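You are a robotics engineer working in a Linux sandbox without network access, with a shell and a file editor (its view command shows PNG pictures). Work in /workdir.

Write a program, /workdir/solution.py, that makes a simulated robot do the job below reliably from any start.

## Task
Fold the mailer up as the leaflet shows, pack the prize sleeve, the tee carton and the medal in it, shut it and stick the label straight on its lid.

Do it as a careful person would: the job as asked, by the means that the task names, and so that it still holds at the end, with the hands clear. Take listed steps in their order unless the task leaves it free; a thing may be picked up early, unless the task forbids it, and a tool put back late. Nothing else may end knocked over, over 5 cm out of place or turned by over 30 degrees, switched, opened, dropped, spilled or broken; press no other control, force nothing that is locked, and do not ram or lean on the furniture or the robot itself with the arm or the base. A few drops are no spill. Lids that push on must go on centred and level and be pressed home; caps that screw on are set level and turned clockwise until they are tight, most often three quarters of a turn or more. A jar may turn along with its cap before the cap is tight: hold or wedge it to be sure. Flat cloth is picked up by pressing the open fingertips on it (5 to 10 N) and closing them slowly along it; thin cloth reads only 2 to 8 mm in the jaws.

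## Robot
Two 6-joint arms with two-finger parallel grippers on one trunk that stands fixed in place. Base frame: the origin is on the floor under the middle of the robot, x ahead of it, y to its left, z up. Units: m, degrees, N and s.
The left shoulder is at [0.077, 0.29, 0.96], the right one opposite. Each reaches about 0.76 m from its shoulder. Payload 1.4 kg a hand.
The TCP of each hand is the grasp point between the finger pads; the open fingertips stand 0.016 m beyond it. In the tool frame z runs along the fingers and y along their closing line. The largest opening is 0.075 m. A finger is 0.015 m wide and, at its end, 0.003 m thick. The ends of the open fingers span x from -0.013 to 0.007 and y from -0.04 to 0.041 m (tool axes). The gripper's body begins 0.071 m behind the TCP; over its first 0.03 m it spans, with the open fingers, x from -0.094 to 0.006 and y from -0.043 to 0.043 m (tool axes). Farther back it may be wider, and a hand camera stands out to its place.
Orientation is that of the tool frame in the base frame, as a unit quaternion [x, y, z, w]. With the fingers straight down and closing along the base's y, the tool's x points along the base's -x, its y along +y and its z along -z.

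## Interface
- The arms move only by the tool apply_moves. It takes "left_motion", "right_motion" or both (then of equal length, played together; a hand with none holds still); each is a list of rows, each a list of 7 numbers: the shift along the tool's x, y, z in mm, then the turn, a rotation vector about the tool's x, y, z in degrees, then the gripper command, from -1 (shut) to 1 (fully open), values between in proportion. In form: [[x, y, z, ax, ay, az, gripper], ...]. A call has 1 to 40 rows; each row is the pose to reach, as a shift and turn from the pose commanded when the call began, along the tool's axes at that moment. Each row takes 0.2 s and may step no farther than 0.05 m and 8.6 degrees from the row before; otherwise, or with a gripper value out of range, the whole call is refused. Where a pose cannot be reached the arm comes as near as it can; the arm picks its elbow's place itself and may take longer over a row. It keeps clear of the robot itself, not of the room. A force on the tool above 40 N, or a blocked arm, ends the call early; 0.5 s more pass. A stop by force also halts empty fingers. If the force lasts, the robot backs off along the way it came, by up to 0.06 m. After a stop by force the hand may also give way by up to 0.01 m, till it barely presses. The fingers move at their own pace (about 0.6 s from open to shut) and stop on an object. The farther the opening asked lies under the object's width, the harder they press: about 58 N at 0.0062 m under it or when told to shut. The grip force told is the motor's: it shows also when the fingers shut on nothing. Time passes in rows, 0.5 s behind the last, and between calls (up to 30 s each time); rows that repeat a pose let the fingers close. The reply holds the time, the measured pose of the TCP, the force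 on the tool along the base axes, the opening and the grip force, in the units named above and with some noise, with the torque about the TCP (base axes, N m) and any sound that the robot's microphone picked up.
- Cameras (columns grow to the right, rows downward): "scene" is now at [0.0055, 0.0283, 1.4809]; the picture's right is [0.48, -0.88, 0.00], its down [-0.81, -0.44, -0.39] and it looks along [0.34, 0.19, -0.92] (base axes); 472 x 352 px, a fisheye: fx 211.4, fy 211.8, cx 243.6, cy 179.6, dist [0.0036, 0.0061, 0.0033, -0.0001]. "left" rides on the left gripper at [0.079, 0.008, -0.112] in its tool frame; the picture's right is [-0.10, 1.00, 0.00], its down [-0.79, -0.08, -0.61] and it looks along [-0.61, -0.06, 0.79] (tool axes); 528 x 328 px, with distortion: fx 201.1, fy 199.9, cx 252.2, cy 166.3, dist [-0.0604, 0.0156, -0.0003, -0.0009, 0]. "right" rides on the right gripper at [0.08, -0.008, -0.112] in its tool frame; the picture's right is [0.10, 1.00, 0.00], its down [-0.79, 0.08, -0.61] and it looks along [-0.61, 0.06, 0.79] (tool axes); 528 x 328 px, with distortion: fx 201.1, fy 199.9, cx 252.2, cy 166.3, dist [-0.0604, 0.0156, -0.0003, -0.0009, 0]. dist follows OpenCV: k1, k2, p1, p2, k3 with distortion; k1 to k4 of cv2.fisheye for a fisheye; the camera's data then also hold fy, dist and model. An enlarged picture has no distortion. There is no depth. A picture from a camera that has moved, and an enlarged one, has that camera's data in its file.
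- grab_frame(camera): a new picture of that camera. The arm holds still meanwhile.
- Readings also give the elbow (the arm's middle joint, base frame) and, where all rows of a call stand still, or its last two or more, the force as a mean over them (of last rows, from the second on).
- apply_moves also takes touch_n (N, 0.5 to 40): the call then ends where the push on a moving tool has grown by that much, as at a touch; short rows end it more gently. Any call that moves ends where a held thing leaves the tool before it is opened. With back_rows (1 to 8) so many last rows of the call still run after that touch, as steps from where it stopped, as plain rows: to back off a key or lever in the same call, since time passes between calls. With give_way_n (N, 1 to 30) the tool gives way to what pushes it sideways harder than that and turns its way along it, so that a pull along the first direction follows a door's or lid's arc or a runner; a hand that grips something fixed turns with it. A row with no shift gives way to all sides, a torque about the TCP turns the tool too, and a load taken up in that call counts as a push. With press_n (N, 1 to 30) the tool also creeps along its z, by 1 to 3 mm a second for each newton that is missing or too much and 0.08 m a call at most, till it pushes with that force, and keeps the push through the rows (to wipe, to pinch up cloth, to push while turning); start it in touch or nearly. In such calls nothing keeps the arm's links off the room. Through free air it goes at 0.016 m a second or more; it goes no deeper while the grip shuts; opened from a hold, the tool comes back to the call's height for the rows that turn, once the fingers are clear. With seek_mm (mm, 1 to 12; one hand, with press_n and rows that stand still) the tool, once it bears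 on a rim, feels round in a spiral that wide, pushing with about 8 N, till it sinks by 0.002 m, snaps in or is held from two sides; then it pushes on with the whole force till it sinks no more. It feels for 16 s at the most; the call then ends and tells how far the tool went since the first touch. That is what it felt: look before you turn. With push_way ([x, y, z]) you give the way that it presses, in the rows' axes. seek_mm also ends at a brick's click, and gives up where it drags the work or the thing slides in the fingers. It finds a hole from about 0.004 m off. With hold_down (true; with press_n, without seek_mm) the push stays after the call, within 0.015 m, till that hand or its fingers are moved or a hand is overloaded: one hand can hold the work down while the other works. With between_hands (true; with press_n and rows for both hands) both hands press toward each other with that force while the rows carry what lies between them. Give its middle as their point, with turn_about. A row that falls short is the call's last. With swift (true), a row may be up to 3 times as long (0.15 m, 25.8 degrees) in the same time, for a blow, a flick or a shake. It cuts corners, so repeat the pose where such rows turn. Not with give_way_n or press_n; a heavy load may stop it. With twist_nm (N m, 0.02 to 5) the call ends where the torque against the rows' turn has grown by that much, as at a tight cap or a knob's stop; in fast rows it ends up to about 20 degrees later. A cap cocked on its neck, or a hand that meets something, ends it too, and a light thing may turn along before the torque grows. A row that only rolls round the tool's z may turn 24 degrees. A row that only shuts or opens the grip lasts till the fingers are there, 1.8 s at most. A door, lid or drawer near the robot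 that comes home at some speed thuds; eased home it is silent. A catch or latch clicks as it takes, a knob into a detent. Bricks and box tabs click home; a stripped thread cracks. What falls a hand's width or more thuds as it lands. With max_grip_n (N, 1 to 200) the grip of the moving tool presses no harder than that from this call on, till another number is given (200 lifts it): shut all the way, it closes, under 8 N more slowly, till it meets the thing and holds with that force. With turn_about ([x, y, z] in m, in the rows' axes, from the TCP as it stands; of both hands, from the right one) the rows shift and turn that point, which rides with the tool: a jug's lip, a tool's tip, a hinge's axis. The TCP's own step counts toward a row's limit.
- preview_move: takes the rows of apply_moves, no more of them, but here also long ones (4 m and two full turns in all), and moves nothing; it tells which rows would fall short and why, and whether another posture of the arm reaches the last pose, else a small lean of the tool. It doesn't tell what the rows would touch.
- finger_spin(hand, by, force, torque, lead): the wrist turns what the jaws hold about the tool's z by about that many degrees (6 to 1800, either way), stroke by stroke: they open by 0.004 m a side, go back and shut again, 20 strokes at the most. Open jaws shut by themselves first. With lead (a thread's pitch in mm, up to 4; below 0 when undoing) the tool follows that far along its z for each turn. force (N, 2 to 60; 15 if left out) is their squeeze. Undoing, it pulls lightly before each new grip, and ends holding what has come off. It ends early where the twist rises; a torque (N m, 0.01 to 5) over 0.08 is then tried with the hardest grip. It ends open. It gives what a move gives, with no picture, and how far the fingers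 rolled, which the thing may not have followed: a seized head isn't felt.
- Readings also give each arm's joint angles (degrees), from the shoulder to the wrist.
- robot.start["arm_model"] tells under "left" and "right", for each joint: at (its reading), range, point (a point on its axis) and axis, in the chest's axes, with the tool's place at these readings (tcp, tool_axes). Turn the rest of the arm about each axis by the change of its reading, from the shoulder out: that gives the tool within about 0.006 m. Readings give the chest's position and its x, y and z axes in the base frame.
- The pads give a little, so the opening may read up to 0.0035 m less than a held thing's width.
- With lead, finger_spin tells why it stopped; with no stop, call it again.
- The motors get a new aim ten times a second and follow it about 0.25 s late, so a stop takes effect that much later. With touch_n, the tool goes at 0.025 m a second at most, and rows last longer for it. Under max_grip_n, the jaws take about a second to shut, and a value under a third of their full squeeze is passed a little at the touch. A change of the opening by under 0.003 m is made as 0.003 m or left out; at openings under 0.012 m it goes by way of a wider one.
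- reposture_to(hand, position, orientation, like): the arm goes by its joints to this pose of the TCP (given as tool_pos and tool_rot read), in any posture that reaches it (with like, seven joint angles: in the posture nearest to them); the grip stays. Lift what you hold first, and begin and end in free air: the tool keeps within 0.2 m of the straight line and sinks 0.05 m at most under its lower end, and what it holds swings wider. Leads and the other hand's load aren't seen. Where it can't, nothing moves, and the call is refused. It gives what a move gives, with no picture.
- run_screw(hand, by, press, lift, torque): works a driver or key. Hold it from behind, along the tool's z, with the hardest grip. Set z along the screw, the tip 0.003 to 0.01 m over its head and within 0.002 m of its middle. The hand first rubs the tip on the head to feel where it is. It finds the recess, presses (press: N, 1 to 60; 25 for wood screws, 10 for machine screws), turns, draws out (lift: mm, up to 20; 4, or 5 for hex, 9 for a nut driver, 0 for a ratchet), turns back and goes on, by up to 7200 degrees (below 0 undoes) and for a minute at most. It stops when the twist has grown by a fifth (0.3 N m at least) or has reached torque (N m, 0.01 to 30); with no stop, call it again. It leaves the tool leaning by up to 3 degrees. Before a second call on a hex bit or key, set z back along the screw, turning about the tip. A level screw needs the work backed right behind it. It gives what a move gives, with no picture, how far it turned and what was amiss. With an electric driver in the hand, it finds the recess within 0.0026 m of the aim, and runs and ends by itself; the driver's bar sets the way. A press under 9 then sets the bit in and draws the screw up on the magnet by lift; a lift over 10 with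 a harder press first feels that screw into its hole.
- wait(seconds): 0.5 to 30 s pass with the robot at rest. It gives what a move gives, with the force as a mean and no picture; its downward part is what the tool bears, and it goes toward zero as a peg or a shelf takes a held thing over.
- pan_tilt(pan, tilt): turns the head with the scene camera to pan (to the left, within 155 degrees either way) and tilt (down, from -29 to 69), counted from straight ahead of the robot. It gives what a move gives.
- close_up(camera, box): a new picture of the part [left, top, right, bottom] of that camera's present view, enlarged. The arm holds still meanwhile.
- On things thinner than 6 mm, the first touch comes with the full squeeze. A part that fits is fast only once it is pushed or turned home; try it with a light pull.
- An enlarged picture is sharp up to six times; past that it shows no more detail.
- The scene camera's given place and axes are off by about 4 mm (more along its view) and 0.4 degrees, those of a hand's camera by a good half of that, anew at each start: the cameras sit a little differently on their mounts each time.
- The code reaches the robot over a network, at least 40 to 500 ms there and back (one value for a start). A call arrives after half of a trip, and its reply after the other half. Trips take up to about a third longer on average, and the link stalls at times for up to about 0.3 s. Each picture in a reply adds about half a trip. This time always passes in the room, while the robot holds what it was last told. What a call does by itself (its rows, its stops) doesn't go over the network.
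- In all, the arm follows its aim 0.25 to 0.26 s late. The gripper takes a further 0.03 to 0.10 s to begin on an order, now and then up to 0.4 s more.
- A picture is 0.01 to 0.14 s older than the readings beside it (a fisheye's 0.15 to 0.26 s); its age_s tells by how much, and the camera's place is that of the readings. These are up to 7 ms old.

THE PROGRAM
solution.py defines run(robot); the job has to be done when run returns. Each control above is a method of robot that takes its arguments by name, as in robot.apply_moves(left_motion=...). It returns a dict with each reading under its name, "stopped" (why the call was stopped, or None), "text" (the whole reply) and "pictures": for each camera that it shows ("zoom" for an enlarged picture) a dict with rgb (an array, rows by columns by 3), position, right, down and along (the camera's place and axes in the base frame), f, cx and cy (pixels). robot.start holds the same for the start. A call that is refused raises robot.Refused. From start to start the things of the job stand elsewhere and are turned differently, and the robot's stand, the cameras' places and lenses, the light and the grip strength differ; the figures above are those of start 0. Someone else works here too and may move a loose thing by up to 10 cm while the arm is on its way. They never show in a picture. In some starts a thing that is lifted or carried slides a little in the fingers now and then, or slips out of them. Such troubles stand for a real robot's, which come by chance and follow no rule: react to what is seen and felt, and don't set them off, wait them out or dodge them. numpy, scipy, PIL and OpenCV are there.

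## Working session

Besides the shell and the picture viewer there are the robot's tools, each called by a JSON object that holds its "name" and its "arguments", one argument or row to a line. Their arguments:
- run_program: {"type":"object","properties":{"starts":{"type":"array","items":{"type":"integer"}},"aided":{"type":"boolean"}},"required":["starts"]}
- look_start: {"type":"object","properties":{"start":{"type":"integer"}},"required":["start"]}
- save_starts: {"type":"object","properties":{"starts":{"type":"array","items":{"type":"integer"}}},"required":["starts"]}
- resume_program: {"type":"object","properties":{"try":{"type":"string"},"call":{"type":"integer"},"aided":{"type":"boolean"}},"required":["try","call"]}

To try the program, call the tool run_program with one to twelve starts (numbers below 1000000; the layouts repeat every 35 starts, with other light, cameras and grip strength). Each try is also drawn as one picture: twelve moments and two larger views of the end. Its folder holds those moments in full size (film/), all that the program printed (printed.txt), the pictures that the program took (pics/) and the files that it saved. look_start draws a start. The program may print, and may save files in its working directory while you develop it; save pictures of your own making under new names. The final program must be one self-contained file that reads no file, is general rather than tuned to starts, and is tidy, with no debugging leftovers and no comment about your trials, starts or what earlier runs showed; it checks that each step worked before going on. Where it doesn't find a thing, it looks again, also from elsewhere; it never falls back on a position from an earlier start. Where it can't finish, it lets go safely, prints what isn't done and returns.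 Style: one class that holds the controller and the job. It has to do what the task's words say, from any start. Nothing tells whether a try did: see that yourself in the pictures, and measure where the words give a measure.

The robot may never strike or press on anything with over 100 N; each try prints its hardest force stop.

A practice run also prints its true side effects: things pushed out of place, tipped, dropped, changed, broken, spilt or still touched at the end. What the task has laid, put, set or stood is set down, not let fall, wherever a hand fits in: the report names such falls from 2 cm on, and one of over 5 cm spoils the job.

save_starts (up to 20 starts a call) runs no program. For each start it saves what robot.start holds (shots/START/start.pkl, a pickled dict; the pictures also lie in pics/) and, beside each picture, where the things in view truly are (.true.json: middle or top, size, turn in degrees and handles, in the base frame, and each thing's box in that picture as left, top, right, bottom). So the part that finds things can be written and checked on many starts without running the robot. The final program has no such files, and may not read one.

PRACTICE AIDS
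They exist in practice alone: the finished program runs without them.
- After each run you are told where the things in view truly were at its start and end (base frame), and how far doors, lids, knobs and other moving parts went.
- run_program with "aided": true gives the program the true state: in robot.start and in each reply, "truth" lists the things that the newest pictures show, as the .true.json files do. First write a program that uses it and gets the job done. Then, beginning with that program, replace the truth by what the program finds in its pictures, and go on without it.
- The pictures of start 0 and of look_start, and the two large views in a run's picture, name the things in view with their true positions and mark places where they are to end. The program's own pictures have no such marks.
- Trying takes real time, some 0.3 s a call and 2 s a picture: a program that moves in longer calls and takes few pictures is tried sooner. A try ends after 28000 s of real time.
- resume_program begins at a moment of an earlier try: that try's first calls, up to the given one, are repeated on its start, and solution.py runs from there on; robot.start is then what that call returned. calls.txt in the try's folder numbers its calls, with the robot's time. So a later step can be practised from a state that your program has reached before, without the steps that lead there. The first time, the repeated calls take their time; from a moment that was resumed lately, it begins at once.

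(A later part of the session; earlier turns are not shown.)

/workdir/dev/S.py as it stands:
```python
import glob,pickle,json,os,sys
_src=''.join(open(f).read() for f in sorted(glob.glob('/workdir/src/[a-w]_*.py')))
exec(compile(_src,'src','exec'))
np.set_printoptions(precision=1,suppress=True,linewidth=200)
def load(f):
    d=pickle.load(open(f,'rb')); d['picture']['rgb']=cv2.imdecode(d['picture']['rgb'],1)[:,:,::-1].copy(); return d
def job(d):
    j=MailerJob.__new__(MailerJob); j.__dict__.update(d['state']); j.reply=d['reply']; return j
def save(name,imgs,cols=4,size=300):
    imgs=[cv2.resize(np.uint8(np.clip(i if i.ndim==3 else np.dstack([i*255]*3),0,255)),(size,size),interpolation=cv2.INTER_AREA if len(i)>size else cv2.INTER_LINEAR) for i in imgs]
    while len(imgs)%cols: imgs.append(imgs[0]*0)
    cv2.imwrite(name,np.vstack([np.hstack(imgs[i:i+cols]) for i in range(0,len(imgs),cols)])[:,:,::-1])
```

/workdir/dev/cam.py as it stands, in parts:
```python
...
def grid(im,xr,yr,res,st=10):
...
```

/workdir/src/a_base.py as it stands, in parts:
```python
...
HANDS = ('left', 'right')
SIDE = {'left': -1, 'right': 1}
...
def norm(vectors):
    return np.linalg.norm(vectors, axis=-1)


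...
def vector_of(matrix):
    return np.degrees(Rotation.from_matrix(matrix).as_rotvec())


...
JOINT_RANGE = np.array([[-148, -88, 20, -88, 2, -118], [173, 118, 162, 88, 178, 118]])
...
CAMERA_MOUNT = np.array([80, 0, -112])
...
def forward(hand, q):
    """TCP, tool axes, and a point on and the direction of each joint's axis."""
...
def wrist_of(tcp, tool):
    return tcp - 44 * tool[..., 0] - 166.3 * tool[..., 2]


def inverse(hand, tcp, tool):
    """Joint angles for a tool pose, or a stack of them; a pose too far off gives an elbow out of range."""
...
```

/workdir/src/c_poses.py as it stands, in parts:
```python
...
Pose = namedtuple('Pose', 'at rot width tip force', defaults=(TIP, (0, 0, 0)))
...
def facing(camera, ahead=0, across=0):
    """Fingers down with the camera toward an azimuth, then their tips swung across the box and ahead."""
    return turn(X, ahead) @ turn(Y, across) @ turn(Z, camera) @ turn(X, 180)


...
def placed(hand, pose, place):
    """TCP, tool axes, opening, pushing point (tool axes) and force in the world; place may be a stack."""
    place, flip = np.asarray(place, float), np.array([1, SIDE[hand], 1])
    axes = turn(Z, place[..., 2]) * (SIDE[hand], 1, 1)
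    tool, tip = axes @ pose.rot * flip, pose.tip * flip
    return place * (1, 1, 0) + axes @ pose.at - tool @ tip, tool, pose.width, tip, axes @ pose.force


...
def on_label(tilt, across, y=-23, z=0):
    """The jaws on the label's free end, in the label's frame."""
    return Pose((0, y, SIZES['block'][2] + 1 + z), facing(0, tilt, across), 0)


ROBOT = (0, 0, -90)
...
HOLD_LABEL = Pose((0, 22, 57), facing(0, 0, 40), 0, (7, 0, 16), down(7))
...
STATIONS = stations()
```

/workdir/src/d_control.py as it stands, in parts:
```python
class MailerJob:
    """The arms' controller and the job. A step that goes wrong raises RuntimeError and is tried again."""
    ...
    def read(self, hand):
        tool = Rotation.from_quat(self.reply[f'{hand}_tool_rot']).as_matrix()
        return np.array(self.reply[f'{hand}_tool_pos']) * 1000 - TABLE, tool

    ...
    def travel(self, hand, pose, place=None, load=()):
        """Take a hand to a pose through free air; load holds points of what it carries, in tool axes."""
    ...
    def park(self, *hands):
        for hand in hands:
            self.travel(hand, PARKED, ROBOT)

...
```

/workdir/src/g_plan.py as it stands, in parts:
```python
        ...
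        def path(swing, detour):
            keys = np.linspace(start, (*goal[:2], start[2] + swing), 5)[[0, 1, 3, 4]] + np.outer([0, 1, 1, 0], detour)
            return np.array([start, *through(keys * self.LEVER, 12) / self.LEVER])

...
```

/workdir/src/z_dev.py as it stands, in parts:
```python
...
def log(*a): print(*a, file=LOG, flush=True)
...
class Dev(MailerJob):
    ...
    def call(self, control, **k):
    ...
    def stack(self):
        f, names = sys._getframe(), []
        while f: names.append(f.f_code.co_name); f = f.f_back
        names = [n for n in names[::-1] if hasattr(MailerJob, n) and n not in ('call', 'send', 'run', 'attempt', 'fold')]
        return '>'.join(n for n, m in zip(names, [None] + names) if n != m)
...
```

```bash
cd /workdir; for s in 12 0 7; do echo "--- $s"; cut -c1-260 runs/070_start$s/log.txt; done; echo --- 3; head -45 runs/070_start3/log.txt | cut -c1-260; tail -1 runs/070_start3/log.txt
```

```text
--- 12
[4 11s] == STEP 0 finding the things
[8 13s] watch [380.1  59.8 -90.8] m0.82 err [-3.9  3.8  0.2] tilt 0 
[11 13s] measure sleeve scene [605.6 289.4 -80.2] err [-3.4  3.4 -0.2]
[13 13s] measure tee carton scene [ 451.9  385.3 -159.2] err [-3.1  2.3 -0.2]
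[15 13s] measure medal scene [ 350.1 -203.5  -82. ] err [-4.9  5.5  0. ]
[17 13s] measure label scene [ 597.1 -166.5  -97.3] err [-4.9  3.5 -0.3]
[17 13s] plan edge 267.0 {'front': '[420.  60. -48.] 9', 'ear': '[405.  60. -48.] 9', 'back': '[480.  40. -30.] 9', 'left ears': '[480. 100. -84.] 9', 'right ears': '[405.  40. -78.] 9', 'left side': '[405.  40. -84.] 9', 'right side': '[405.  40. -84.] 9', 'p
[17 13s] == STEP 1 calibrating the left arm
[37 70s] watch [380.3  60.1 -90.7] m0.82 err [-3.7  4.1  0.3] tilt 0 
[37 70s] errors left [ 0.4 -1.2  0.4 -1.1  0.6  1.2  0.9  1.4  4.7 11.8 -4.1  3.1 -0.1 -0.  -0.5 -4.  -0.3  2.4  0.2 -0.2 -0. ]
[37 70s] == STEP 2 calibrating the right arm
[57 111s] watch [379.9  59.8 -90.7] m0.82 err [-4.1  3.8  0.3] tilt 0 
[57 111s] errors right [-1.   0.1  0.2 -0.3 -2.9 -1.1  0.7  0.9  5.8 16.5 -4.2  4.6 -0.9 -0.  -1.6  0.9 -0.9 -0.6 -0.1 -0.2 -0. ]
[57 111s] == STEP 3 folding the front wall
[58 111s] SHIFT tee carton [ 451.9  385.3 -159.2]
[59 111s] measure tee carton scene [ 451.6  385.  -159.2] err [-3.4  2.  -0.2]
[62 120s] measure tee carton left [ 452.6  381.2 -159.5] err [-2.4 -1.8 -0.5]
[64 125s] grip fold_front>stage>clear_way>shift>pick>clamp>check_grip left 39.1
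[66 129s] grip fold_front>stage>clear_way>shift>set_down>check_grip left 39.1
[69 136s] shifted to [ 380.  400. -120.]
[69 136s] SHIFT sleeve [605.6 289.4 -80.2]
[70 136s] measure sleeve scene [605.7 289.4 -80.2] err [-3.3  3.4 -0.2]
[73 142s] measure sleeve left [604.6 288.  -80.9] err [-4.4  2.  -0.9]
[75 148s] grip fold_front>stage>clear_way>shift>pick>clamp>check_grip left 42.3
[77 151s] grip fold_front>stage>clear_way>shift>set_down>check_grip left 42.3
[79 155s]   ! fold_front>stage>clear_way>shift>set_down>release heard: crack
[80 158s] shifted to [620. 400. -90.]
[87 179s] watch [421.2  61.7 -53.9] m0.82 err [-4.8  3.7  0.1] tilt 0 
[94 198s] watch [422.4  61.4 -51.2] m0.82 err [-4.6  3.4 -0.2] tilt 0 
[108 230s] watch [422.7  61.9 -51.2] m0.79 err [-4.3  3.9 -0.2] tilt 0 F=9 Rbe=4(0)
[111 237s]   ! let_go>release left hand out of reach, approached as far as the arm can: row 4 (row 4: the arm would meet the other arm; short by 0.011 m and 0.0 degrees)
[112 239s]   ! let_go>release>park>travel left hand out of reach, approached as far as the arm can: row 1 (row 1: the arm would meet the other arm; short by 0.039 m and 2.0 degrees)
[115 245s] watch [422.9  61.4 -50.9] m0.81 err [-4.1  3.4  0.1] tilt 0 F=51(10)
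[115 245s] FAILED folding the front wall : the mailer was moved / None ['fold_front', 'lift', 'approach']
[115 245s] == STEP 3 folding the front wall
[117 245s] measure medal scene None 
[119 245s] measure medal scene None 
[121 245s] measure medal scene None 
[122 245s] watch [423.   61.1 -50.8] m0.81 err [-4.   3.1  0.2] tilt 0 F=47(10)
[122 245s] FAILED folding the front wall : the medal was not found / None ['fold_front', 'stage', 'clear_way', 'find']
[122 245s] == STEP 3 folding the front wall
[124 245s] measure medal scene None 
[126 245s] measure medal scene None 
[128 245s] measure medal scene None 
[129 245s] watch [423.   60.9 -50.8] m0.81 err [-4.   2.9  0.2] tilt 0 F=39(10)
[129 245s] FAILED folding the front wall : the medal was not found / None ['fold_front', 'stage', 'clear_way', 'find']
[129 245s] == STEP 3 folding the front wall
[131 245s] measure medal scene None 
[133 245s] measure medal scene None 
[135 245s] measure medal scene None 
[136 245s] watch [423.1  60.8 -50.7] m0.81 err [-3.9  2.8  0.3] tilt 0 F=43(10)
[136 245s] FAILED folding the front wall : the medal was not found / None ['fold_front', 'stage', 'clear_way', 'find']
[136 245s] END real 579 cpu 40
--- 0
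[4 11s] == STEP 0 finding the things
[8 12s] watch [485.6 -34.5 128.1] m0.81 err [-2.4 -5.5  0.1] tilt 0 F=-4 Ro=-4
[11 12s] measure sleeve scene [712.4 233.7 -99.9] err [-0.6 -5.3  0.1]
[13 12s] measure tee carton scene [ 379.5  270.6 -171.8] err [-0.5 -5.4  0.2]
[15 12s] measure medal scene [ 481.2 -268.3   -1.2] err [-4.8 -4.3 -0.2]
[17 12s] measure label scene [ 640.4 -270.2  -62.6] err [-3.6 -5.2 -0.6]
[17 12s] plan edge 270.0 {'front': '[450. 120. -24.] 9', 'ear': '[450. 120. -30.] 9', 'back': '[495.  80. -24.] 9', 'left ears': '[495. 140. -78.] 9', 'right ears': '[405.  80. -72.] 9', 'left side': '[405.  80. -78.] 9', 'right side': '[405.  80. -78.] 9', 'p
[17 12s] == STEP 1 calibrating the left arm
[37 71s] watch [485.5 -34.5 128.1] m0.81 err [-2.5 -5.5  0.1] tilt 0 
[37 71s] errors left [ 0.7 -0.1 -0.2 -0.8  1.5  1.5  0.9  0.7  6.9 10.  -3.7 -5.4 -2.3 -0.3 -1.1  0.6 -1.   1.   0.1 -0.1 -0. ]
[37 71s] == STEP 2 calibrating the right arm
[57 110s] watch [485.5 -34.3 128.1] m0.81 err [-2.5 -5.3  0.1] tilt 0 
[57 110s] errors right [-0.4  0.4  0.8 -0.7 -0.3 -0.2  0.5  0.6  5.1 10.9 -1.7 -2.5  1.1  0.1 -1.4  2.9 -0.4 -3.3  0.  -0.1  0. ]
[57 110s] == STEP 3 folding the front wall
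[58 110s] SHIFT tee carton [ 379.5  270.6 -171.8]
[59 110s] measure tee carton scene [ 379.5  270.5 -171.8] err [-0.5 -5.5  0.2]
[62 120s] measure tee carton left [ 381.2  268.2 -172.2] err [ 1.2 -7.8 -0.2]
[64 126s] grip fold_front>stage>clear_way>shift>pick>clamp>check_grip left 39.2
[66 130s] grip fold_front>stage>clear_way>shift>set_down>check_grip left 39.2
[69 137s] shifted to [ 380.  420. -120.]
[69 137s] SHIFT sleeve [712.4 233.7 -99.9]
[70 137s] measure sleeve scene [712.4 233.7 -99.9] err [-0.6 -5.3  0.1]
[73 144s] measure sleeve left [ 701.8  232.8 -100.3] err [-11.2  -6.2  -0.3]
[76 151s] watch [485.3 -34.3 128.1] m0.82 err [-2.7 -5.3  0.1] tilt 0 
[76 151s] FAILED folding the front wall : the sleeve was moved / None ['fold_front', 'stage', 'clear_way', 'shift', 'shift', 'pick']
[76 151s] == STEP 3 folding the front wall
[77 151s] SHIFT sleeve [712.4 233.7 -99.9]
[78 151s] measure sleeve scene [712.4 233.7 -99.9] err [-0.6 -5.3  0.1]
[81 161s] measure sleeve left [ 702.3  232.5 -100.3] err [-10.7  -6.5  -0.3]
[84 167s] watch [485.2 -34.3 128.1] m0.82 err [-2.8 -5.3  0.1] tilt 0 
[84 167s] FAILED folding the front wall : the sleeve was moved / None ['fold_front', 'stage', 'clear_way', 'shift', 'shift', 'pick']
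[84 167s] == STEP 3 folding the front wall
[85 167s] SHIFT sleeve [712.4 233.7 -99.9]
[86 167s] measure sleeve scene [712.4 233.7 -99.9] err [-0.6 -5.3  0.1]
[89 177s] measure sleeve left [ 701.5  232.4 -100.2] err [-11.5  -6.6  -0.2]
[92 183s] watch [485.2 -34.3 128.1] m0.81 err [-2.8 -5.3  0.1] tilt 0 
[92 183s] FAILED folding the front wall : the sleeve was moved / None ['fold_front', 'stage', 'clear_way', 'shift', 'shift', 'pick']
[92 183s] == STEP 3 folding the front wall
[93 183s] SHIFT sleeve [712.4 233.7 -99.9]
[94 183s] measure sleeve scene [712.4 233.7 -99.9] err [-0.6 -5.3  0.1]
[97 193s] measure sleeve left [ 701.6  232.7 -100.2] err [-11.4  -6.3  -0.2]
[100 199s] watch [485.2 -34.3 128.1] m0.81 err [-2.8 -5.3  0.1] tilt 0 
[100 199s] FAILED folding the front wall : the sleeve was moved / None ['fold_front', 'stage', 'clear_way', 'shift', 'shift', 'pick']
[100 199s] END real 406 cpu 52
--- 7
[4 10s] == STEP 0 finding the things
[8 12s] watch [381.6 -99.6 -99.4] m0.80 err [-2.4  0.4 -0.4] tilt 0 F=4(0)
[11 12s] measure sleeve scene [421.3 262.5 -88.5] err [ 0.3 -1.5 -0.5]
[13 12s] measure tee carton scene [636.6 112.  -38.6] err [-0.4 -3.  -0.6]
[15 12s] measure medal scene [ 354.  -380.7 -143.5] err [-6.   3.3 -0.5]
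[17 12s] measure label scene [ 585.3 -314.8  -79. ] err [-4.7 -1.8 -1. ]
[17 12s] plan edge 273.0 {'front': '[405. -40. -54.] 9', 'ear': '[405.  80. -54.] 9', 'back': '[435. 100. -84.] 9', 'left ears': '[435. 100. -84.] 9', 'right ears': '[405.  80. -72.] 9', 'left side': '[405.  80. -78.] 9', 'right side': '[405.  80. -78.] 9', 'p
[17 12s] == STEP 1 calibrating the left arm
[37 68s] watch [381.2 -99.1 -99.4] m0.80 err [-2.8  0.9 -0.4] tilt 0 
[37 68s] errors left [-0.2  0.1 -0.3 -0.  -2.4  1.1  0.6  0.9  4.1 10.3 -0.2  4.9 -1.2  0.4 -1.1 -2.7  1.9  4.2  0.   0.1 -0.1]
[37 68s] == STEP 2 calibrating the right arm
[57 107s] watch [381.2 -99.2 -99.4] m0.80 err [-2.8  0.8 -0.4] tilt 0 
[57 107s] errors right [-0.7  0.2  0.   1.8 -0.9 -0.3  0.6  0.5  6.1 10.6  3.8  3.6 -0.6 -0.1 -1.1  0.9 -0.7  0.  -0.  -0.4  0. ]
[57 107s] == STEP 3 folding the front wall
[58 107s] SHIFT sleeve [421.3 262.5 -88.5]
[59 107s] measure sleeve scene [421.3 262.5 -88.6] err [ 0.3 -1.5 -0.6]
[62 116s] measure sleeve left [423.3 262.5 -89.1] err [ 2.3 -1.5 -1.1]
[64 122s] grip fold_front>stage>clear_way>shift>pick>clamp>check_grip left 42.7
[66 125s] grip fold_front>stage>clear_way>shift>set_down>check_grip left 42.7
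[69 132s] shifted to [580. 360. -90.]
[69 132s] SHIFT tee carton [636.6 112.  -38.6]
[70 132s] measure tee carton scene [636.7 112.  -38.6] err [-0.3 -3.  -0.6]
[73 141s] measure tee carton right [633.2 109.9 -38.3] err [-3.8 -5.1 -0.3]
[75 147s] grip fold_front>stage>clear_way>shift>pick>clamp>check_grip right 38.6
[77 154s] grip fold_front>stage>clear_way>shift>set_down>check_grip right 38.6
[80 162s] shifted to [ 620. -440.  -60.]
[87 183s] watch [408.5 -44.7 -62.2] m0.83 err [-2.5  0.3 -0.2] tilt 0 
[94 203s] watch [408.2 -41.  -56.7] m0.83 err [-1.8 -0.  -0.7] tilt 0 
[108 237s] watch [406.9 -41.4 -56.3] m0.79 err [-2.1 -0.4 -0.3] tilt 0 F=8 Rbe=4(0)
[119 265s] watch [405.4 -41.9 -55.7] m0.79 err [-2.6  0.1 -0.7] tilt 0 F=12 Rbe=4(0)
[122 273s]   ! fold_front>lift>move left hand out of reach, approached as far as the arm can: row 8 (row 8: the arm would meet the robot's body; short by 0.007 m and 0.0 degrees)
[123 274s] grip fold_front>lift>clamp>check_grip left 0.0
[128 288s] watch [405.6 -42.  -55.6] m0.82 err [-2.4  0.  -0.6] tilt 0 F=12
[128 288s] FAILED folding the front wall : the left hand holds 0.0 mm instead of 2.7 mm / None ['fold_front', 'lift', 'clamp', 'check_grip', 'check_grip']
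[128 288s] == STEP 3 folding the front wall
[135 305s]   ! fold_front>lift>move left hand out of reach, approached as far as the arm can: row 7 (row 7: the arm would meet the robot's body; short by 0.004 m and 0.0 degrees)
[136 306s] grip fold_front>lift>clamp>check_grip left 0.0
[141 320s] watch [416.1 -37.3 -59.2] m0.81 err [-2.9 -0.3 -0.2] tilt 0 F=12
[141 320s] FAILED folding the front wall : the left hand holds 0.0 mm instead of 2.7 mm / None ['fold_front', 'lift', 'clamp', 'check_grip', 'check_grip']
[141 320s] == STEP 3 folding the front wall
[149 341s] watch [412.9 -37.5 -57.4] m0.82 err [-2.1  0.5 -0.4] tilt 0 F=12
[155 356s]   ! fold_front>lift>move left hand out of reach, approached as far as the arm can: row 7 (row 7: the arm would meet the robot's body; short by 0.006 m and 1.0 degrees)
[156 357s] grip fold_front>lift>clamp>check_grip left 0.0
[161 371s] watch [413.5 -37.4 -57.2] m0.81 err [-2.5  0.6 -0.2] tilt 0 F=12
[161 371s] FAILED folding the front wall : the left hand holds 0.0 mm instead of 2.7 mm / None ['fold_front', 'lift', 'clamp', 'check_grip', 'check_grip']
[161 371s] == STEP 3 folding the front wall
[168 387s]   ! fold_front>lift>move left hand out of reach, approached as far as the arm can: row 7 (row 7: the arm would meet the robot's body; short by 0.007 m and 1.0 degrees)
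[169 388s] grip fold_front>lift>clamp>check_grip left 0.0
[174 402s] watch [422.6 -33.8 -60.4] m0.82 err [-2.4  0.2 -0.4] tilt 0 F=12
[174 402s] FAILED folding the front wall : the left hand holds 0.0 mm instead of 2.7 mm / None ['fold_front', 'lift', 'clamp', 'check_grip', 'check_grip']
[174 402s] END real 914 cpu 45
--- 3
[4 12s] == STEP 0 finding the things
[8 14s] watch [352.8 -39.8 -67.8] m0.81 err [-0.2  5.2  0.2] tilt 0 
[11 14s] measure sleeve scene [ 523.   251.5 -176.1] err [-0.   4.5 -0.1]
[13 14s] measure tee carton scene [343.8 266.5 -53.6] err [0.8 3.5 0.4]
[15 14s] measure medal scene [ 249.4 -306.8  -64.6] err [-0.6  8.2 -0.6]
[17 14s] measure label scene [ 400.5 -299.5  -83.5] err [-0.5  6.5 -0.5]
[17 14s] plan edge 189.0 {'front': '[390. -20. -48.] 9', 'ear': '[360. -20. -54.] 9', 'back': '[390.  20. -96.] 9', 'left ears': '[390.  20. -96.] 9', 'right ears': '[345.  40. -72.] 9', 'left side': '[345.  40. -90.] 9', 'right side': '[360. 100. -90.] 9', 'p
[17 14s] == STEP 1 calibrating the left arm
[37 73s] watch [352.6 -39.6 -67.8] m0.82 err [-0.4  5.4  0.2] tilt 0 
[37 73s] errors left [ 0.  -0.   0.5  3.9 -1.6  2.3  0.7  0.4  4.7  8.2 18.1 10.5 -2.1  0.4 -1.2 -0.1 -0.9  2.3 -0.3  0.2 -0. ]
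[37 73s] == STEP 2 calibrating the right arm
[57 117s] watch [352.7 -39.6 -67.8] m0.82 err [-0.3  5.4  0.2] tilt 0 
[57 117s] errors right [-0.3 -0.5 -0.1  3.9 -1.7 -0.4  0.9  0.5  6.4  9.9 15.6  4.2 -3.7 -0.5 -0.9 -1.3 -1.3  4.5  0.4 -0.2  0. ]
[57 117s] == STEP 3 folding the front wall
[58 117s] SHIFT tee carton [343.8 266.5 -53.6]
[59 117s] measure tee carton scene [343.8 266.4 -53.6] err [0.8 3.4 0.4]
[62 125s] measure tee carton left [344.9 267.4 -54.2] err [ 1.9  4.4 -0.2]
[64 131s] grip fold_front>stage>clear_way>shift>pick>clamp>check_grip left 39.1
[66 134s] grip fold_front>stage>clear_way>shift>set_down>check_grip left 39.1
[69 142s] shifted to [420. 380. -60.]
[69 142s] SHIFT sleeve [ 523.   251.5 -176.1]
[70 142s] measure sleeve scene [ 523.   251.5 -176.1] err [-0.   4.5 -0.1]
[73 148s] measure sleeve left [ 523.8  249.1 -176.4] err [ 0.8  2.1 -0.4]
[75 154s] grip fold_front>stage>clear_way>shift>pick>clamp>check_grip left 42.3
[78 159s] grip fold_front>stage>clear_way>shift>set_down>check_grip left 42.3
[81 166s] shifted to [ 560.  380. -120.]
[88 186s] watch [380.2 -23.9 -54. ] m0.82 err [0.2 5.1 0. ] tilt 0 
[96 206s] watch [384.9 -21.5 -50.8] m0.82 err [-0.1  5.5  0.2] tilt 0 
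[100 217s]   ! fold_front>lift>pinch>approach>travel left hand out of reach, approached as far as the arm can: row 16 (row 16: the arm would meet the other arm; short by 0.016 m and 1.0 degrees)
[102 218s]   ! fold_front>lift>pinch>move left hand out of reach, approached as far as the arm can: row 1 (row 1: the arm would meet the other arm; short by 0.031 m and 1.0 degrees)
[103 219s]   ! fold_front>lift>pinch>move left hand out of reach, approached as far as the arm can: row 1 (row 1: the arm would meet the other arm; short by 0.037 m and 4.0 degrees)
[104 220s]   ! fold_front>lift>pinch>move left hand out of reach, approached as far as the arm can: row 1 (row 1: the arm would meet the other arm; short by 0.038 m and 4.0 degrees)
[105 221s]   ! fold_front>lift>pinch>move left hand out of reach, approached as far as the arm can: row 1 (row 1: the arm would meet the other arm; short by 0.047 m and 5.0 degrees)
[106 222s]   ! fold_front>lift>pinch>move left hand out of reach, approached as far as the arm can: row 1 (row 1: the arm would meet the other arm; short by 0.043 m and 4.0 degrees)
[108 227s] watch [386.  -21.5 -50.5] m0.77 err [ 0.   4.5 -0.5] tilt 0 
[109 231s]   ! fold_front>lift>pinch>approach>travel left hand out of reach, approached as far as the arm can: row 16 (row 16: the arm would meet the other arm; short by 0.033 m and 3.0 degrees)
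[111 233s]   ! fold_front>lift>pinch>move left hand out of reach, approached as far as the arm can: row 1 (row 1: the arm would meet the other arm; short by 0.028 m and 1.0 degrees)
[112 234s]   ! fold_front>lift>pinch>move left hand out of reach, approached as far as the arm can: row 1 (row 1: the arm would meet the other arm; short by 0.05 m and 5.0 degrees)
[113 236s]   ! fold_front>lift>pinch>move left hand out of reach, approached as far as the arm can: row 1 (row 1: the arm would meet the other arm; short by 0.047 m and 5.0 degrees)
[114 237s]   ! fold_front>lift>pinch>move left hand out of reach, approached as far as the arm can: row 1 (row 1: the arm would meet the other arm; short by 0.044 m and 5.0 degrees)
[115 238s]   ! fold_front>lift>pinch>move left hand out of reach, approached as far as the arm can: row 1 (row 1: the arm would meet the other arm; short by 0.041 m and 4.0 degrees)
[117 242s] watch [386.4 -21.4 -50.5] m0.77 err [ 0.4  4.6 -0.5] tilt 0 
[118 247s]   ! fold_front>lift>pinch>approach>travel left hand out of reach, approached as far as the arm can: row 16 (row 16: the arm would meet the other arm; short by 0.018 m and 1.0 degrees)
[120 248s]   ! fold_front>lift>pinch>move left hand out of reach, approached as far as the arm can: row 1 (row 1: the arm would meet the other arm; short by 0.028 m and 1.0 degrees)
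[121 250s]   ! fold_front>lift>pinch>move left hand out of reach, approached as far as the arm can: row 1 (row 1: the arm would meet the other arm; short by 0.048 m and 5.0 degrees)
[375 686s] END real 1845 cpu 65
```

View /workdir/runs/070_start12/film.png

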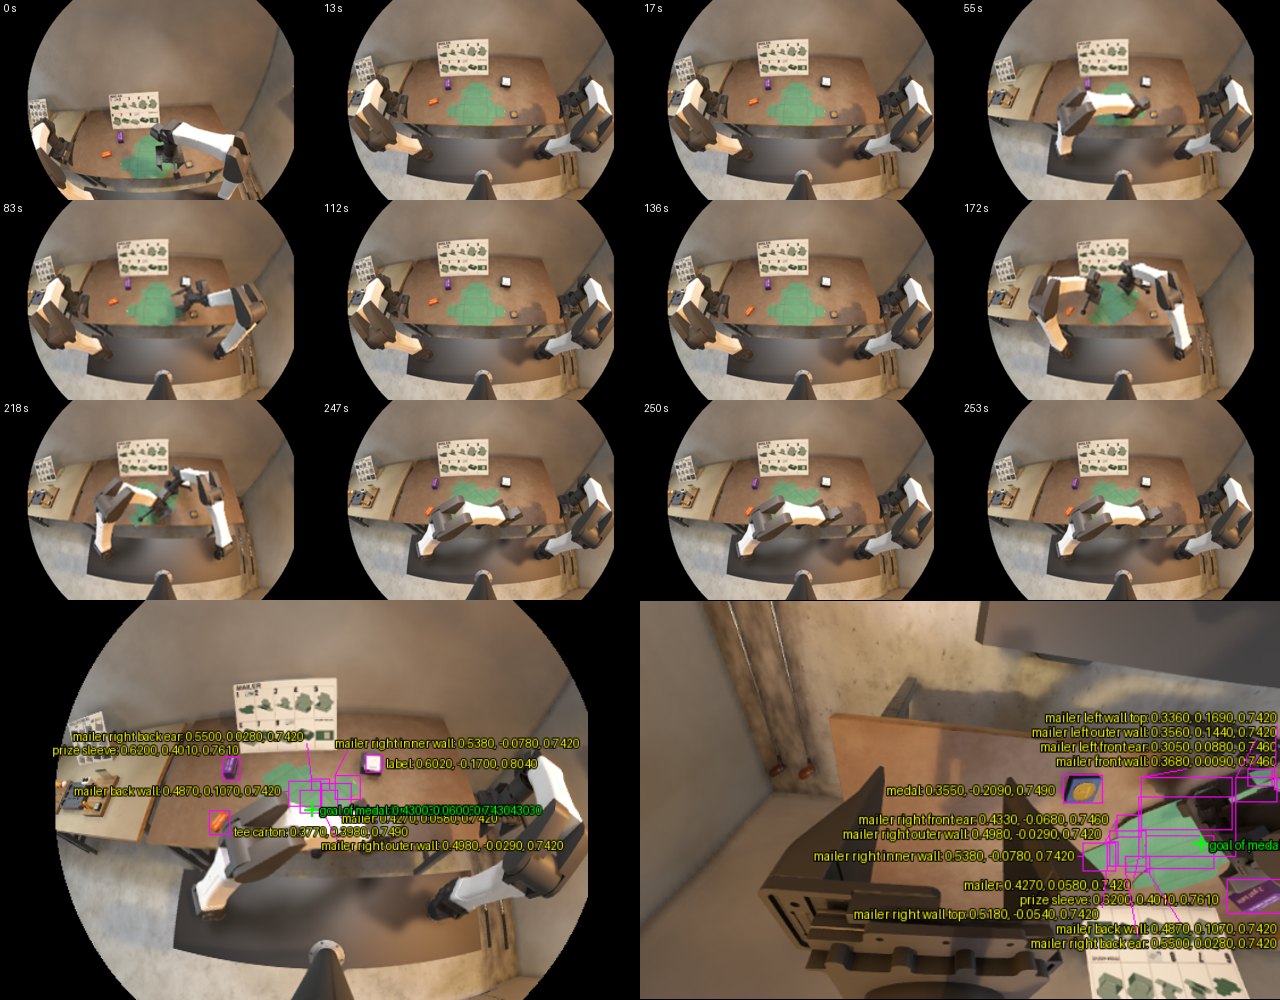

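```bash
cd /workdir && cat dev/bodyfit.py; grep -l preview_move dev/*.py; sed -n '/^9[5-9] /p;/^1[01][0-9] /p' runs/070_start12/moves.txt | cut -c1-200; sed -n '/^12[0-5] /p' runs/070_start7/moves.txt | cut -c1-200
```

```text
import os,sys,glob; os.chdir('/tmp')
for f in('lib0','kin2'): exec(open(f'/workdir/dev/{f}.py').read())
P=pickle.load(open('/workdir/runs/029_start12/prev.pkl','rb')); S=[];Y=[]
for p,R,t in P:
    if 'row 1' in t or ('body' not in t and 'every' not in t): continue
    q=ik('right',p,R); _,_,Ps,As=fk('right',q,True); u=np.linspace(0,1,8)[:,None]
    S.append(np.vstack([Ps[2]+(Ps[3]-Ps[2])*u,Ps[3]+(Ps[4]-Ps[3])*u,Ps[4]+R[:,2]*0.09*u])); Y.append('body' in t)
S=np.array(S);Y=np.array(Y); res=[]
for a in np.arange(0,.2,.01):
 for b in np.arange(0,.25,.01):
  for zt in np.arange(.8,1.15,.02):
    d=np.linalg.norm(np.maximum(np.stack([S[...,0]-a,abs(S[...,1])-b,S[...,2]-zt],-1),0),axis=-1).min(1)
    o=np.argsort(d); e=np.cumsum(~Y[o])+Y.sum()-np.cumsum(Y[o]); k=e.argmin(); res.append((e[k],a,b,zt,d[o][k]))
res.sort(); print(len(Y),Y.sum()); [print(np.round(r,3).tolist()) for r in res[:8]]
dev/e18.py
95 fold_front>hold_flat>approach>travel r tip [132.2  -0.6  70.7] lag [-2.3  1.9  0.7] w 0.0 F [-2.  0. -0.]
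97 fold_front>hold_flat>move r tip [132.9  -2.9   3.6] lag [-3.5 -0.   3.7] w 0.0 F [-2. -0. 14.]
98 fold_front>lift>pinch>approach>travel l tip [ 35.8 -74.1  67.7] lag [-0.9  0.3 -1. ] w 74.5 F [-0. -0. -1.]
100 fold_front>lift>pinch>move l tip [ 38.6 -74.8   1.3] lag [-3.2  1.8  2.4] w 74.5 F [ 0.  1. 21.]
101 fold_front>lift>pinch>move l tip [ 38.5 -74.4   1.2] lag [-2.8  2.   2.3] w 68.1 F [ 1.  0. 22.]
102 fold_front>lift>pinch>move l tip [ 38.4 -74.1   1.2] lag [-2.5  2.1  2.3] w 64.6 F [-1.  1. 22.]
103 fold_front>lift>pinch>move l tip [ 39.2 -74.    3.2] lag [-0.6  0.6  2.1] w 64.6 F [-1. -1. 22.]
104 fold_front>lift>pinch>move l tip [ 38.4 -72.2   9.3] lag [0.7 0.5 2.1] w 63.8 F [-2. -0. 21.]
105 fold_front>lift>pinch>move l tip [ 38.1 -70.8  15.7] lag [-0.5 -0.6  0.8] w 53.6 F [-1. -2. 20.]
106 fold_front>lift>pinch>move l tip [ 40.3 -79.2  77.2] lag [-1.8  1.  -1.2] w 74.7 F [ 1. -1. -1.]
107 fold_front>lift>pinch>park>travel l tip [427.9  87.3 219.6] lag [-2.5 -0.3 -0.4] w 74.7 F [-0. -1. -1.]
109 fold_front>lift>approach>travel l tip [ -30.6 -113.4   75.1] lag [-2.1  0.2  0.9] w 41.7 F [ 0.  0. -0.]
111 let_go>release l tip [ -24.7 -119.9   82.1] lag [ 15.1   4.1 -63.9] w 61.6 F [ 1. -2. -1.]
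112 let_go>release>park>travel l tip [ -26.1 -120.    83.8] lag [ 108.6 -485.4 -141.6] w 68.7 F [ 0. -1. -1.]
113 let_go>release r tip [145.1 -13.9  79.2] lag [-1.4  0.2 -1.8] w 19.9 F [-1. -1. -1.]
114 let_go>release>park>travel r tip [ 273.3 -474.7  219.3] lag [-1.2  1.5 -0.7] w 74.7 F [ 1. -0.  1.]
120 fold_front>lift>approach>travel l tip [ -31.  -115.4   75.4] lag [-3.4 -1.1  1.3] w 38.9 F [-0.  3. -0.]
122 fold_front>lift>move l tip [ -29.1 -105.1   20.4] lag [-31.  -17.6   1.2] w 38.9 F [-1.  4.  1.]
123 fold_front>lift>clamp>move l tip [-29.2 -76.1  12.3] lag [-2.3  1.6 -7.4] w 0.0 F [-0. -2. -1.]
124 let_go>release l tip [ -17.5 -100.1   76.4] lag [ 0.3  0.2 -3. ] w 20.0 F [ 0. -5. -0.]
125 let_go>release>park>travel l tip [508.4 127.1 219.4] lag [-1.  -0.4 -0.6] w 75.0 F [1. 1. 0.]
```

```bash
cd /workdir && cat dev/e18.py | head -30; cat > src/x2.py <<'EOF'
def run(robot):
    j = MailerJob(robot); rng = np.random.default_rng(int(abs(j.read('left')[0][0]) * 100)); j.call('pan_tilt', pan=0, tilt=60); j.park(*sorted(HANDS, key=lambda hand: SIDE[hand] * j.read(hand)[0][1]))
    home = Pose((300, 380, 230), facing(-70, 30), 0)
    for h in HANDS: j.travel(h, home, ROBOT)
    POSES = [p for _, needs in STATIONS.values() for _, options in needs for poses in options for p in poses] + [on_label(60, 0), HOLD_LABEL] * 6
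    out, t0 = [], time.time()
    def rows(h, tcps, tool):
        p, R = j.sent[h]; return [np.r_[(t - p) @ R, vector_of(R.T @ tool), -1].tolist() for t in tcps]
    while len(out) < 500 and time.time() - t0 < 420:
        both = len(out) % 2
        place = rng.uniform((330, -100, -130), (520, 100, -50)) if both else rng.uniform((200, -250, -170), (420, 250, -10))
        d = rng.normal(size=3) * 0.5 + ((0, 1, 0) if both else (1, 0, 0)); d /= norm(d); K = {}
        for h in HANDS if both else [HANDS[rng.integers(2)]]:
            tcp, tool = placed(h, POSES[rng.integers(len(POSES))], place)[:2]; tcp = tcp + rng.uniform(0, 1) ** 2 * 150 * Z
            K[h] = (tcp + np.outer(np.linspace(90, -70, 17) * -SIDE[h] if both else np.linspace(120, -120, 17), d), tool)
        def lim(h):
            q = inverse(h, K[h][0], np.broadcast_to(K[h][1], (17, 3, 3))); return np.minimum(q - JOINT_RANGE[0], JOINT_RANGE[1] - q).min()
        if min(map(lim, K)) < 2: continue
        if not both:
            h = next(iter(K)); w = norm(np.maximum(abs(wrist_of(*K[h])) - (0, 80, 80), 0))
            if w[0] < 250 or w[-1] > 200: continue
        try: r = robot.preview_move(**{h + '_motion': rows(h, *K[h]) for h in K})
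        except robot.Refused as e: log(e); continue
        out.append((K, r['text']))
    pickle.dump(out, open('prev.pkl', 'wb')); print(len(out), time.time() - t0)
EOF
dev/mk2 x2.py
```

```text
def run(robot):
    b=D2(robot); L,Rr='left','right'
    b.park(L,Rr)
    for R,xy in((ori(0,0,30),(150,110)),(ori(-60,30,10),(150,80)),(ori(0,0,0),(150,0))):
        b.m2({h:[((*xy,60),R,0,TIP),((*xy,4),R,0,TIP)] for h in(L,Rr)},turn=8.4)
        for d in((0,0,-8),(0,0,-16),(4,0,-22),(0,5,-22),(-4,-5,-22),(0,0,-10),(0,0,30)):
            b.m2({h:[(np.array([*xy,0])+d,R,0,TIP)] for h in(L,Rr)},step=0.008,hold=2); b.say('p',L); b.say('p',Rr)
    # where the body stops the arm
    for h in(L,Rr): b.park(h)
    h=Rr; p0,R0=b.cmd[h]; out=[]
    for x in(0.24,0.28,0.32,0.36):
      for y in(-0.1,0,0.08):
        for side in(0,20,40):
          for f in (15,30,45,60):
            R=rot('z',-90)@ori(0,f,side); p=np.array([x,y,0.76])
            if margin(h,p,R)<1: continue
            r=robot.preview_move(right_motion=[[*map(float,R0.T@(p+[.1,0,.1]-p0)*1000),*map(float,np.degrees(Rot.from_matrix(R0.T@R).as_rotvec())),0],[*map(float,R0.T@(p-p0)*1000),*map(float,np.degrees(Rot.from_matrix(R0.T@R).as_rotvec())),0]])
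            out.append((p,R,r['text']))
    pickle.dump(out,open('prev.pkl','wb'))
```

{"name": "run_program", "arguments": {
  "starts": [12,7]
}}

```text
start 12: the program ran to its end; ended at 95 s after 505 calls; force stops 0; side effects: none; picture: runs/071_start12/film.png
truly, at the start (base frame, m): mailer middle [0.384, 0.056, 0.741], turned -91.0 degrees; prize sleeve middle [0.609, 0.286, 0.761], turned -170.0 degrees; mailer inside top [0.388, 0.056, 0.743], turned -91.0 degrees; tee carton middle [0.455, 0.383, 0.749], turned 111.0 degrees; medal middle [0.355, -0.209, 0.749], turned -172.0 degrees; label middle [0.602, -0.17, 0.804], turned -97.0 degrees; mailer right front ear middle [0.307, -0.044, 0.741], turned to -0.0 degrees (shut 90.0, open 0.0); mailer right outer wall middle [0.383, -0.056, 0.741], turned to -0.0 degrees (shut 90.0, open 0.0); mailer right wall top middle [0.383, -0.088, 0.741], turned to -0.0 degrees (shut 90.0, open 0.0); mailer front wall middle [0.307, 0.057, 0.741], turned to 0.0 degrees (shut 90.0, open 0.0); mailer right inner wall middle [0.382, -0.119, 0.741], turned to -0.0 degrees (shut 90.0, open 0.0); mailer right back ear middle [0.459, -0.046, 0.741], turned to 0.0 degrees (shut 90.0, open 0.0); mailer left front ear middle [0.309, 0.158, 0.741], turned to -0.0 degrees (shut 90.0, open 0.0); mailer back wall middle [0.462, 0.055, 0.741], turned to -0.0 degrees (shut 90.0, open 0.0); mailer left outer wall middle [0.385, 0.168, 0.741], turned to -0.0 degrees (shut 90.0, open 0.0); mailer right lid wing middle [0.537, -0.038, 0.741], turned to 0.0 degrees (shut 90.0, open 0.0)
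truly, at the end (base frame, m): mailer middle [0.384, 0.056, 0.741], turned -91.0 degrees; prize sleeve middle [0.609, 0.286, 0.761], turned -170.0 degrees; mailer inside top [0.388, 0.056, 0.743], turned -91.0 degrees; tee carton middle [0.455, 0.383, 0.749], turned 111.0 degrees; medal middle [0.355, -0.209, 0.749], turned -172.0 degrees; label middle [0.602, -0.17, 0.804], turned -97.0 degrees; mailer left inner wall middle [0.386, 0.231, 0.741], turned to -0.0 degrees (shut 90.0, open 0.0); mailer left wall top middle [0.386, 0.2, 0.741], turned to -0.0 degrees (shut 90.0, open 0.0); mailer left outer wall middle [0.385, 0.168, 0.741], turned to -0.0 degrees (shut 90.0, open 0.0); mailer left front ear middle [0.309, 0.158, 0.741], turned to -0.0 degrees (shut 90.0, open 0.0); mailer left back ear middle [0.461, 0.156, 0.741], turned to 0.0 degrees (shut 90.0, open 0.0); mailer right inner wall middle [0.382, -0.119, 0.741], turned to -0.0 degrees (shut 90.0, open 0.0); mailer right wall top middle [0.383, -0.088, 0.741], turned to -0.0 degrees (shut 90.0, open 0.0); mailer left lid wing middle [0.538, 0.147, 0.741], turned to 0.0 degrees (shut 90.0, open 0.0); mailer right outer wall middle [0.383, -0.056, 0.741], turned to -0.0 degrees (shut 90.0, open 0.0); mailer front wall middle [0.307, 0.057, 0.741], turned to 0.0 degrees (shut 90.0, open 0.0)
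truly, parts that move: mailer right front ear turns from 90 (shut) to 0 (open) degrees: -0 at the start, -0 to -0 on the way, -0 at the end; mailer right outer wall turns from 90 (shut) to 0 (open) degrees: -0 at the start, -0 to -0 on the way, -0 at the end; mailer right wall top turns from 90 (shut) to 0 (open) degrees: -0 at the start, -0 to -0 on the way, -0 at the end; mailer front wall turns from 90 (shut) to 0 (open) degrees: 0 at the start, 0 to 0 on the way, 0 at the end; mailer right inner wall turns from 90 (shut) to 0 (open) degrees: -0 at the start, -0 to -0 on the way, -0 at the end; mailer right back ear turns from 90 (shut) to 0 (open) degrees: 0 at the start, 0 to 0 on the way, 0 at the end; mailer left front ear turns from 90 (shut) to 0 (open) degrees: -0 at the start, -0 to -0 on the way, -0 at the end; mailer back wall turns from 90 (shut) to 0 (open) degrees: -0 at the start, -0 to -0 on the way, -0 at the end
500 244.6440396308899

start 7: the program ran to its end; ended at 138 s after 505 calls; force stops 0; side effects: none; picture: runs/071_start7/film.png
truly, at the start (base frame, m): mailer middle [0.384, -0.1, 0.741], turned -99.0 degrees; prize sleeve middle [0.421, 0.264, 0.761], turned 2.0 degrees; mailer inside top [0.388, -0.101, 0.743], turned -99.0 degrees; tee carton middle [0.637, 0.115, 0.749], turned -128.0 degrees; medal middle [0.36, -0.384, 0.749], turned -53.0 degrees; label middle [0.59, -0.313, 0.804], turned -78.0 degrees; mailer right outer wall middle [0.367, -0.211, 0.741], turned to -0.0 degrees (shut 90.0, open 0.0); mailer right wall top middle [0.362, -0.242, 0.741], turned to -0.0 degrees (shut 90.0, open 0.0); mailer right front ear middle [0.294, -0.188, 0.741], turned to -0.0 degrees (shut 90.0, open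 0.0); mailer right inner wall middle [0.357, -0.273, 0.741], turned to -0.0 degrees (shut 90.0, open 0.0); mailer right back ear middle [0.444, -0.212, 0.741], turned to 0.0 degrees (shut 90.0, open 0.0); mailer front wall middle [0.308, -0.088, 0.741], turned to 0.0 degrees (shut 90.0, open 0.0); mailer back wall middle [0.461, -0.112, 0.741], turned to -0.0 degrees (shut 90.0, open 0.0); mailer right lid wing middle [0.522, -0.215, 0.741], turned to 0.0 degrees (shut 90.0, open 0.0); mailer lid middle [0.536, -0.124, 0.741], turned to -0.0 degrees (shut 90.0, open 0.0); mailer left front ear middle [0.325, 0.012, 0.741], turned to -0.0 degrees (shut 90.0, open 0.0)
truly, at the end (base frame, m): mailer middle [0.384, -0.1, 0.741], turned -99.0 degrees; prize sleeve middle [0.421, 0.264, 0.761], turned 2.0 degrees; mailer inside top [0.388, -0.101, 0.743], turned -99.0 degrees; tee carton middle [0.637, 0.115, 0.749], turned -128.0 degrees; medal middle [0.36, -0.384, 0.749], turned -53.0 degrees; label middle [0.59, -0.313, 0.804], turned -78.0 degrees; mailer right inner wall middle [0.357, -0.273, 0.741], turned to -0.0 degrees (shut 90.0, open 0.0); mailer right wall top middle [0.362, -0.242, 0.741], turned to -0.0 degrees (shut 90.0, open 0.0); mailer right outer wall middle [0.367, -0.211, 0.741], turned to -0.0 degrees (shut 90.0, open 0.0); mailer right back ear middle [0.444, -0.212, 0.741], turned to 0.0 degrees (shut 90.0, open 0.0); mailer right front ear middle [0.294, -0.188, 0.741], turned to -0.0 degrees (shut 90.0, open 0.0); mailer right lid wing middle [0.522, -0.215, 0.741], turned to 0.0 degrees (shut 90.0, open 0.0); mailer back wall middle [0.461, -0.112, 0.741], turned to -0.0 degrees (shut 90.0, open 0.0); label block middle [0.617, -0.308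, 0.772], turned -78.0 degrees; mailer front wall middle [0.308, -0.088, 0.741], turned to 0.0 degrees (shut 90.0, open 0.0); mailer left inner wall middle [0.411, 0.073, 0.741], turned to -0.0 degrees (shut 90.0, open 0.0)
truly, parts that move: mailer right outer wall turns from 90 (shut) to 0 (open) degrees: -0 at the start, -0 to -0 on the way, -0 at the end; mailer right wall top turns from 90 (shut) to 0 (open) degrees: -0 at the start, -0 to -0 on the way, -0 at the end; mailer right front ear turns from 90 (shut) to 0 (open) degrees: -0 at the start, -0 to -0 on the way, -0 at the end; mailer right inner wall turns from 90 (shut) to 0 (open) degrees: -0 at the start, -0 to -0 on the way, -0 at the end; mailer right back ear turns from 90 (shut) to 0 (open) degrees: 0 at the start, 0 to 0 on the way, 0 at the end; mailer front wall turns from 90 (shut) to 0 (open) degrees: 0 at the start, 0 to 0 on the way, 0 at the end; mailer back wall turns from 90 (shut) to 0 (open) degrees: -0 at the start, -0 to -0 on the way, -0 at the end; mailer right lid wing turns from 90 (shut) to 0 (open) degrees: 0 at the start, 0 to 0 on the way, 0 at the end
500 317.1163156032562
```

```bash
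cd /workdir && mkdir -p data/prev && cp runs/071_start12/prev.pkl data/prev/a.pkl && cp runs/071_start7/prev.pkl data/prev/b.pkl && python3 - <<'EOF'
import pickle,collections,re
P=pickle.load(open('data/prev/a.pkl','rb'))+pickle.load(open('data/prev/b.pkl','rb'))
for K,t in P[:7]: print(list(K),t[:520].replace('\n',' | '),'\n')
print(collections.Counter(tuple(sorted(set(re.findall(r"would meet [a-z' ]+",t)))) for K,t in P))
EOF
```

```text
['right'] right hand would fall short: row 4, 5, 6, 7, 8, 9, 10, 11, 12, 13, 14, 15, 16, 17 (row 4: the arm would meet the robot's body; short by 0.009 m and 0.0 degrees; no clear posture reaches the last pose from here) 

['left', 'right'] every row is in reach 

['right'] right hand would fall short: row 14, 15, 16, 17 (row 14: the arm would meet the robot's body; short by 0.008 m and 0.0 degrees; no clear posture reaches the last pose from here) 

['left', 'right'] every row is in reach 

['right'] right hand would fall short: row 8, 9, 10, 11, 12, 13, 14, 15, 16, 17 (row 8: the arm would meet the robot's body; short by 0.011 m and 0.0 degrees; no clear posture reaches the last pose from here) 

['left', 'right'] every row is in reach 

['left'] left hand would fall short: row 12, 13, 14, 15, 16, 17 (row 12: the arm would meet the robot's body; short by 0.007 m and 0.0 degrees; no clear posture reaches the last pose from here) 

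Counter({("would meet the robot's body",): 499, (): 420, ('would meet the other arm',): 79, ('would meet the other arm', "would meet the robot's body"): 2})
```

```bash
cd /workdir && cat > dev/selffit.py <<'EOF'
import sys; sys.path.insert(0,'/workdir/dev')
from S import *
from scipy.optimize import least_squares
P=[x for f in glob.glob('/workdir/data/prev/*.pkl') for x in pickle.load(open(f,'rb'))]
def pts(h,tcp,tool):
    _,_,pv,_=forward(h,inverse(h,tcp,tool)); return pv,tcp,tool
BODY=[];ARM=[];FREE=[]
for K,t in P:
    m=re.findall(r"(left|right) hand would fall short: .*?\(row (\d+): the arm would meet the (robot's body|other arm); short by ([\d.]+) m and ([\d.]+)",t)
    if not m:
        if 'every row' in t and len(K)==2: FREE.append({h:pts(h,K[h][0][-1],K[h][1]) for h in K})
        continue
    h,row,what,short,deg=min(m,key=lambda x:int(x[1])); i=int(row)-1; short=float(short)*1000
    if i==0: continue
    d=K[h][0][i]-K[h][0][i-1]; f=min(short/norm(d),1)
    if what=='other arm':
        if len(K)==2: ARM.append({g:pts(g,K[g][0][i]-(K[g][0][i]-K[g][0][i-1])*f,K[g][1]) for g in K})
    else: BODY.append((h,*pts(h,K[h][0][i]-d*f,K[h][1])))
if __name__=='__main__':
    print(len(BODY),len(ARM),len(FREE))
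    W=np.array([b[1][4] for b in BODY]); print('wrist range',W.min(0),W.max(0))
    old=np.array([min(norm(np.maximum(abs(p)-(0,80,80),0)) for p in (b[1][4],b[1][4]+90*b[3][:,2])) for b in BODY]); print('old',np.percentile(old,[0,5,25,50,75,95,100]))
    names=['elbow','fore.33','fore.66','pitch','wrist','w+45','w+90','w+130','tcp','cam']
    S=np.array([[b[1][2],b[1][2]*.67+b[1][3]*.33,b[1][2]*.33+b[1][3]*.67,b[1][3],b[1][4],*(b[1][4]+k*b[3][:,2] for k in (45,90,130)),b[2],b[2]+b[3]@CAMERA_MOUNT] for b in BODY])
    def gaps(x):
        q=np.stack([S[...,0]-x[0],abs(S[...,1])-x[1],S[...,2]-x[2]],-1); return norm(np.maximum(q,0))-x[3:]
    best=[]
    for k in range(30):
        r=np.random.default_rng(k); a=r.uniform(0,150)
        x0=np.r_[a,r.uniform(60,200),r.uniform(60,260),r.uniform(170,210,10)-a]
        s=least_squares(lambda x:gaps(x).min(1),x0,loss='soft_l1',f_scale=3); best.append((s.cost,s.x))
    best.sort(key=lambda b:b[0])
    for c,x in best[:4]: print(round(c),x,np.bincount(gaps(x).argmin(1),minlength=10),np.percentile(gaps(x).min(1),[0,1,5,50,95,99,100]))
EOF
python3 dev/selffit.py
```

```text
473 69 393
wrist range [  -3.2 -214.2   73.5] [304.5 401.1 307.6]
old [138.7 170.1 209.9 234.3 278.9 299.3 396.4]
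0 [293.4 281.  240.1  31.8  27.2   0.   -0.  -36.9   0.    0.  -20.3  -0.    0. ] [  0   1   6   0   0  91 365   0   2   8] [-0. -0. -0. -0. -0. -0.  0.]
0 [ 312.5  275.8  203.5   73.8   63.4   -6.8  -60.9  -62.9    0.    -0.   -40.3   -0.  -104. ] [  0   0   0   0   0 368  73   0  32   0] [-0. -0. -0. -0.  0.  0.  0.]
0 [231.4 329.7 223.9  43.5  43.2  -2.2  -0.   -0.   -0.   -0.   -0.  -36.4  -0. ] [  0   0   0  39   0   0  20   4   0 410] [0. 0. 0. 0. 0. 0. 0.]
0 [312.5 281.1 208.1  69.7  58.   -4.5 -25.  -45.   -0.  -56.1 -56.   -0.  -74.1] [  0   0   0   0   0 374   0   0  99   0] [0. 0. 0. 0. 0. 0. 0.]
```

```bash
cd /workdir && sed -i 's/return norm(np.maximum(q,0))-x\[3:\]/return norm(np.maximum(q,0))+np.minimum(q.max(-1),0)-x[3:]/' dev/selffit.py && cat >> dev/selffit.py <<'EOF'
    import matplotlib; matplotlib.use('Agg'); import matplotlib.pyplot as plt
    f,ax=plt.subplots(2,3,figsize=(14,8)); sg=np.array([-SIDE[b[0]] for b in BODY])
    for a,k in zip(ax.ravel(),(0,1,3,4,6,8)): a.scatter(S[:,k,1]*sg,S[:,k,0],c=S[:,k,2],s=8,cmap='jet',vmin=50,vmax=450); a.set_title(names[k]); a.set_aspect(1); a.grid()
    plt.tight_layout(); plt.savefig('/tmp/a.png',dpi=80)
EOF
python3 dev/selffit.py
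```

```text
473 69 393
wrist range [  -3.2 -214.2   73.5] [304.5 401.1 307.6]
old [138.7 170.1 209.9 234.3 278.9 299.3 396.4]
4781 [156.2 332.5 100.5  87.  118.4  76.8  62.7  49.5  49.2  63.5  31.5  30.3  30.3] [  0   0   0   4  14   8  84   1  84 278] [-34.4 -13.7  -9.8  -0.1   9.6  32.8  81.8]
4781 [155.9 371.1 100.3  55.5  37.7  63.   63.1  49.8  50.1  63.6  31.5  30.6  30.6] [  0   0   0   4  14  11  80   1  84 279] [-34.4 -13.6  -9.7  -0.2   9.6  32.7  81.9]
4781 [156.2 573.9 100.5 102.3 119.  124.1  62.6  49.4  49.8  63.4  23.8  30.2  30.3] [  0   0   0   4  14  10  83   0  84 278] [-34.3 -13.6  -9.8  -0.2   9.5  32.8  81.8]
4781 [156.2 541.7 100.5  98.7   6.   -5.6  62.6  49.4  49.8  63.4  25.3  30.2  30.3] [  0   0   0   4  14  11  82   0  84 278] [-34.3 -13.6  -9.8  -0.2   9.5  32.8  81.8]Traceback (most recent call last):
  File "/workdir/dev/selffit.py", line 34, in <module>
    import matplotlib; matplotlib.use('Agg'); import matplotlib.pyplot as plt
    ^^^^^^^^^^^^^^^^^
ModuleNotFoundError: No module named 'matplotlib'
```

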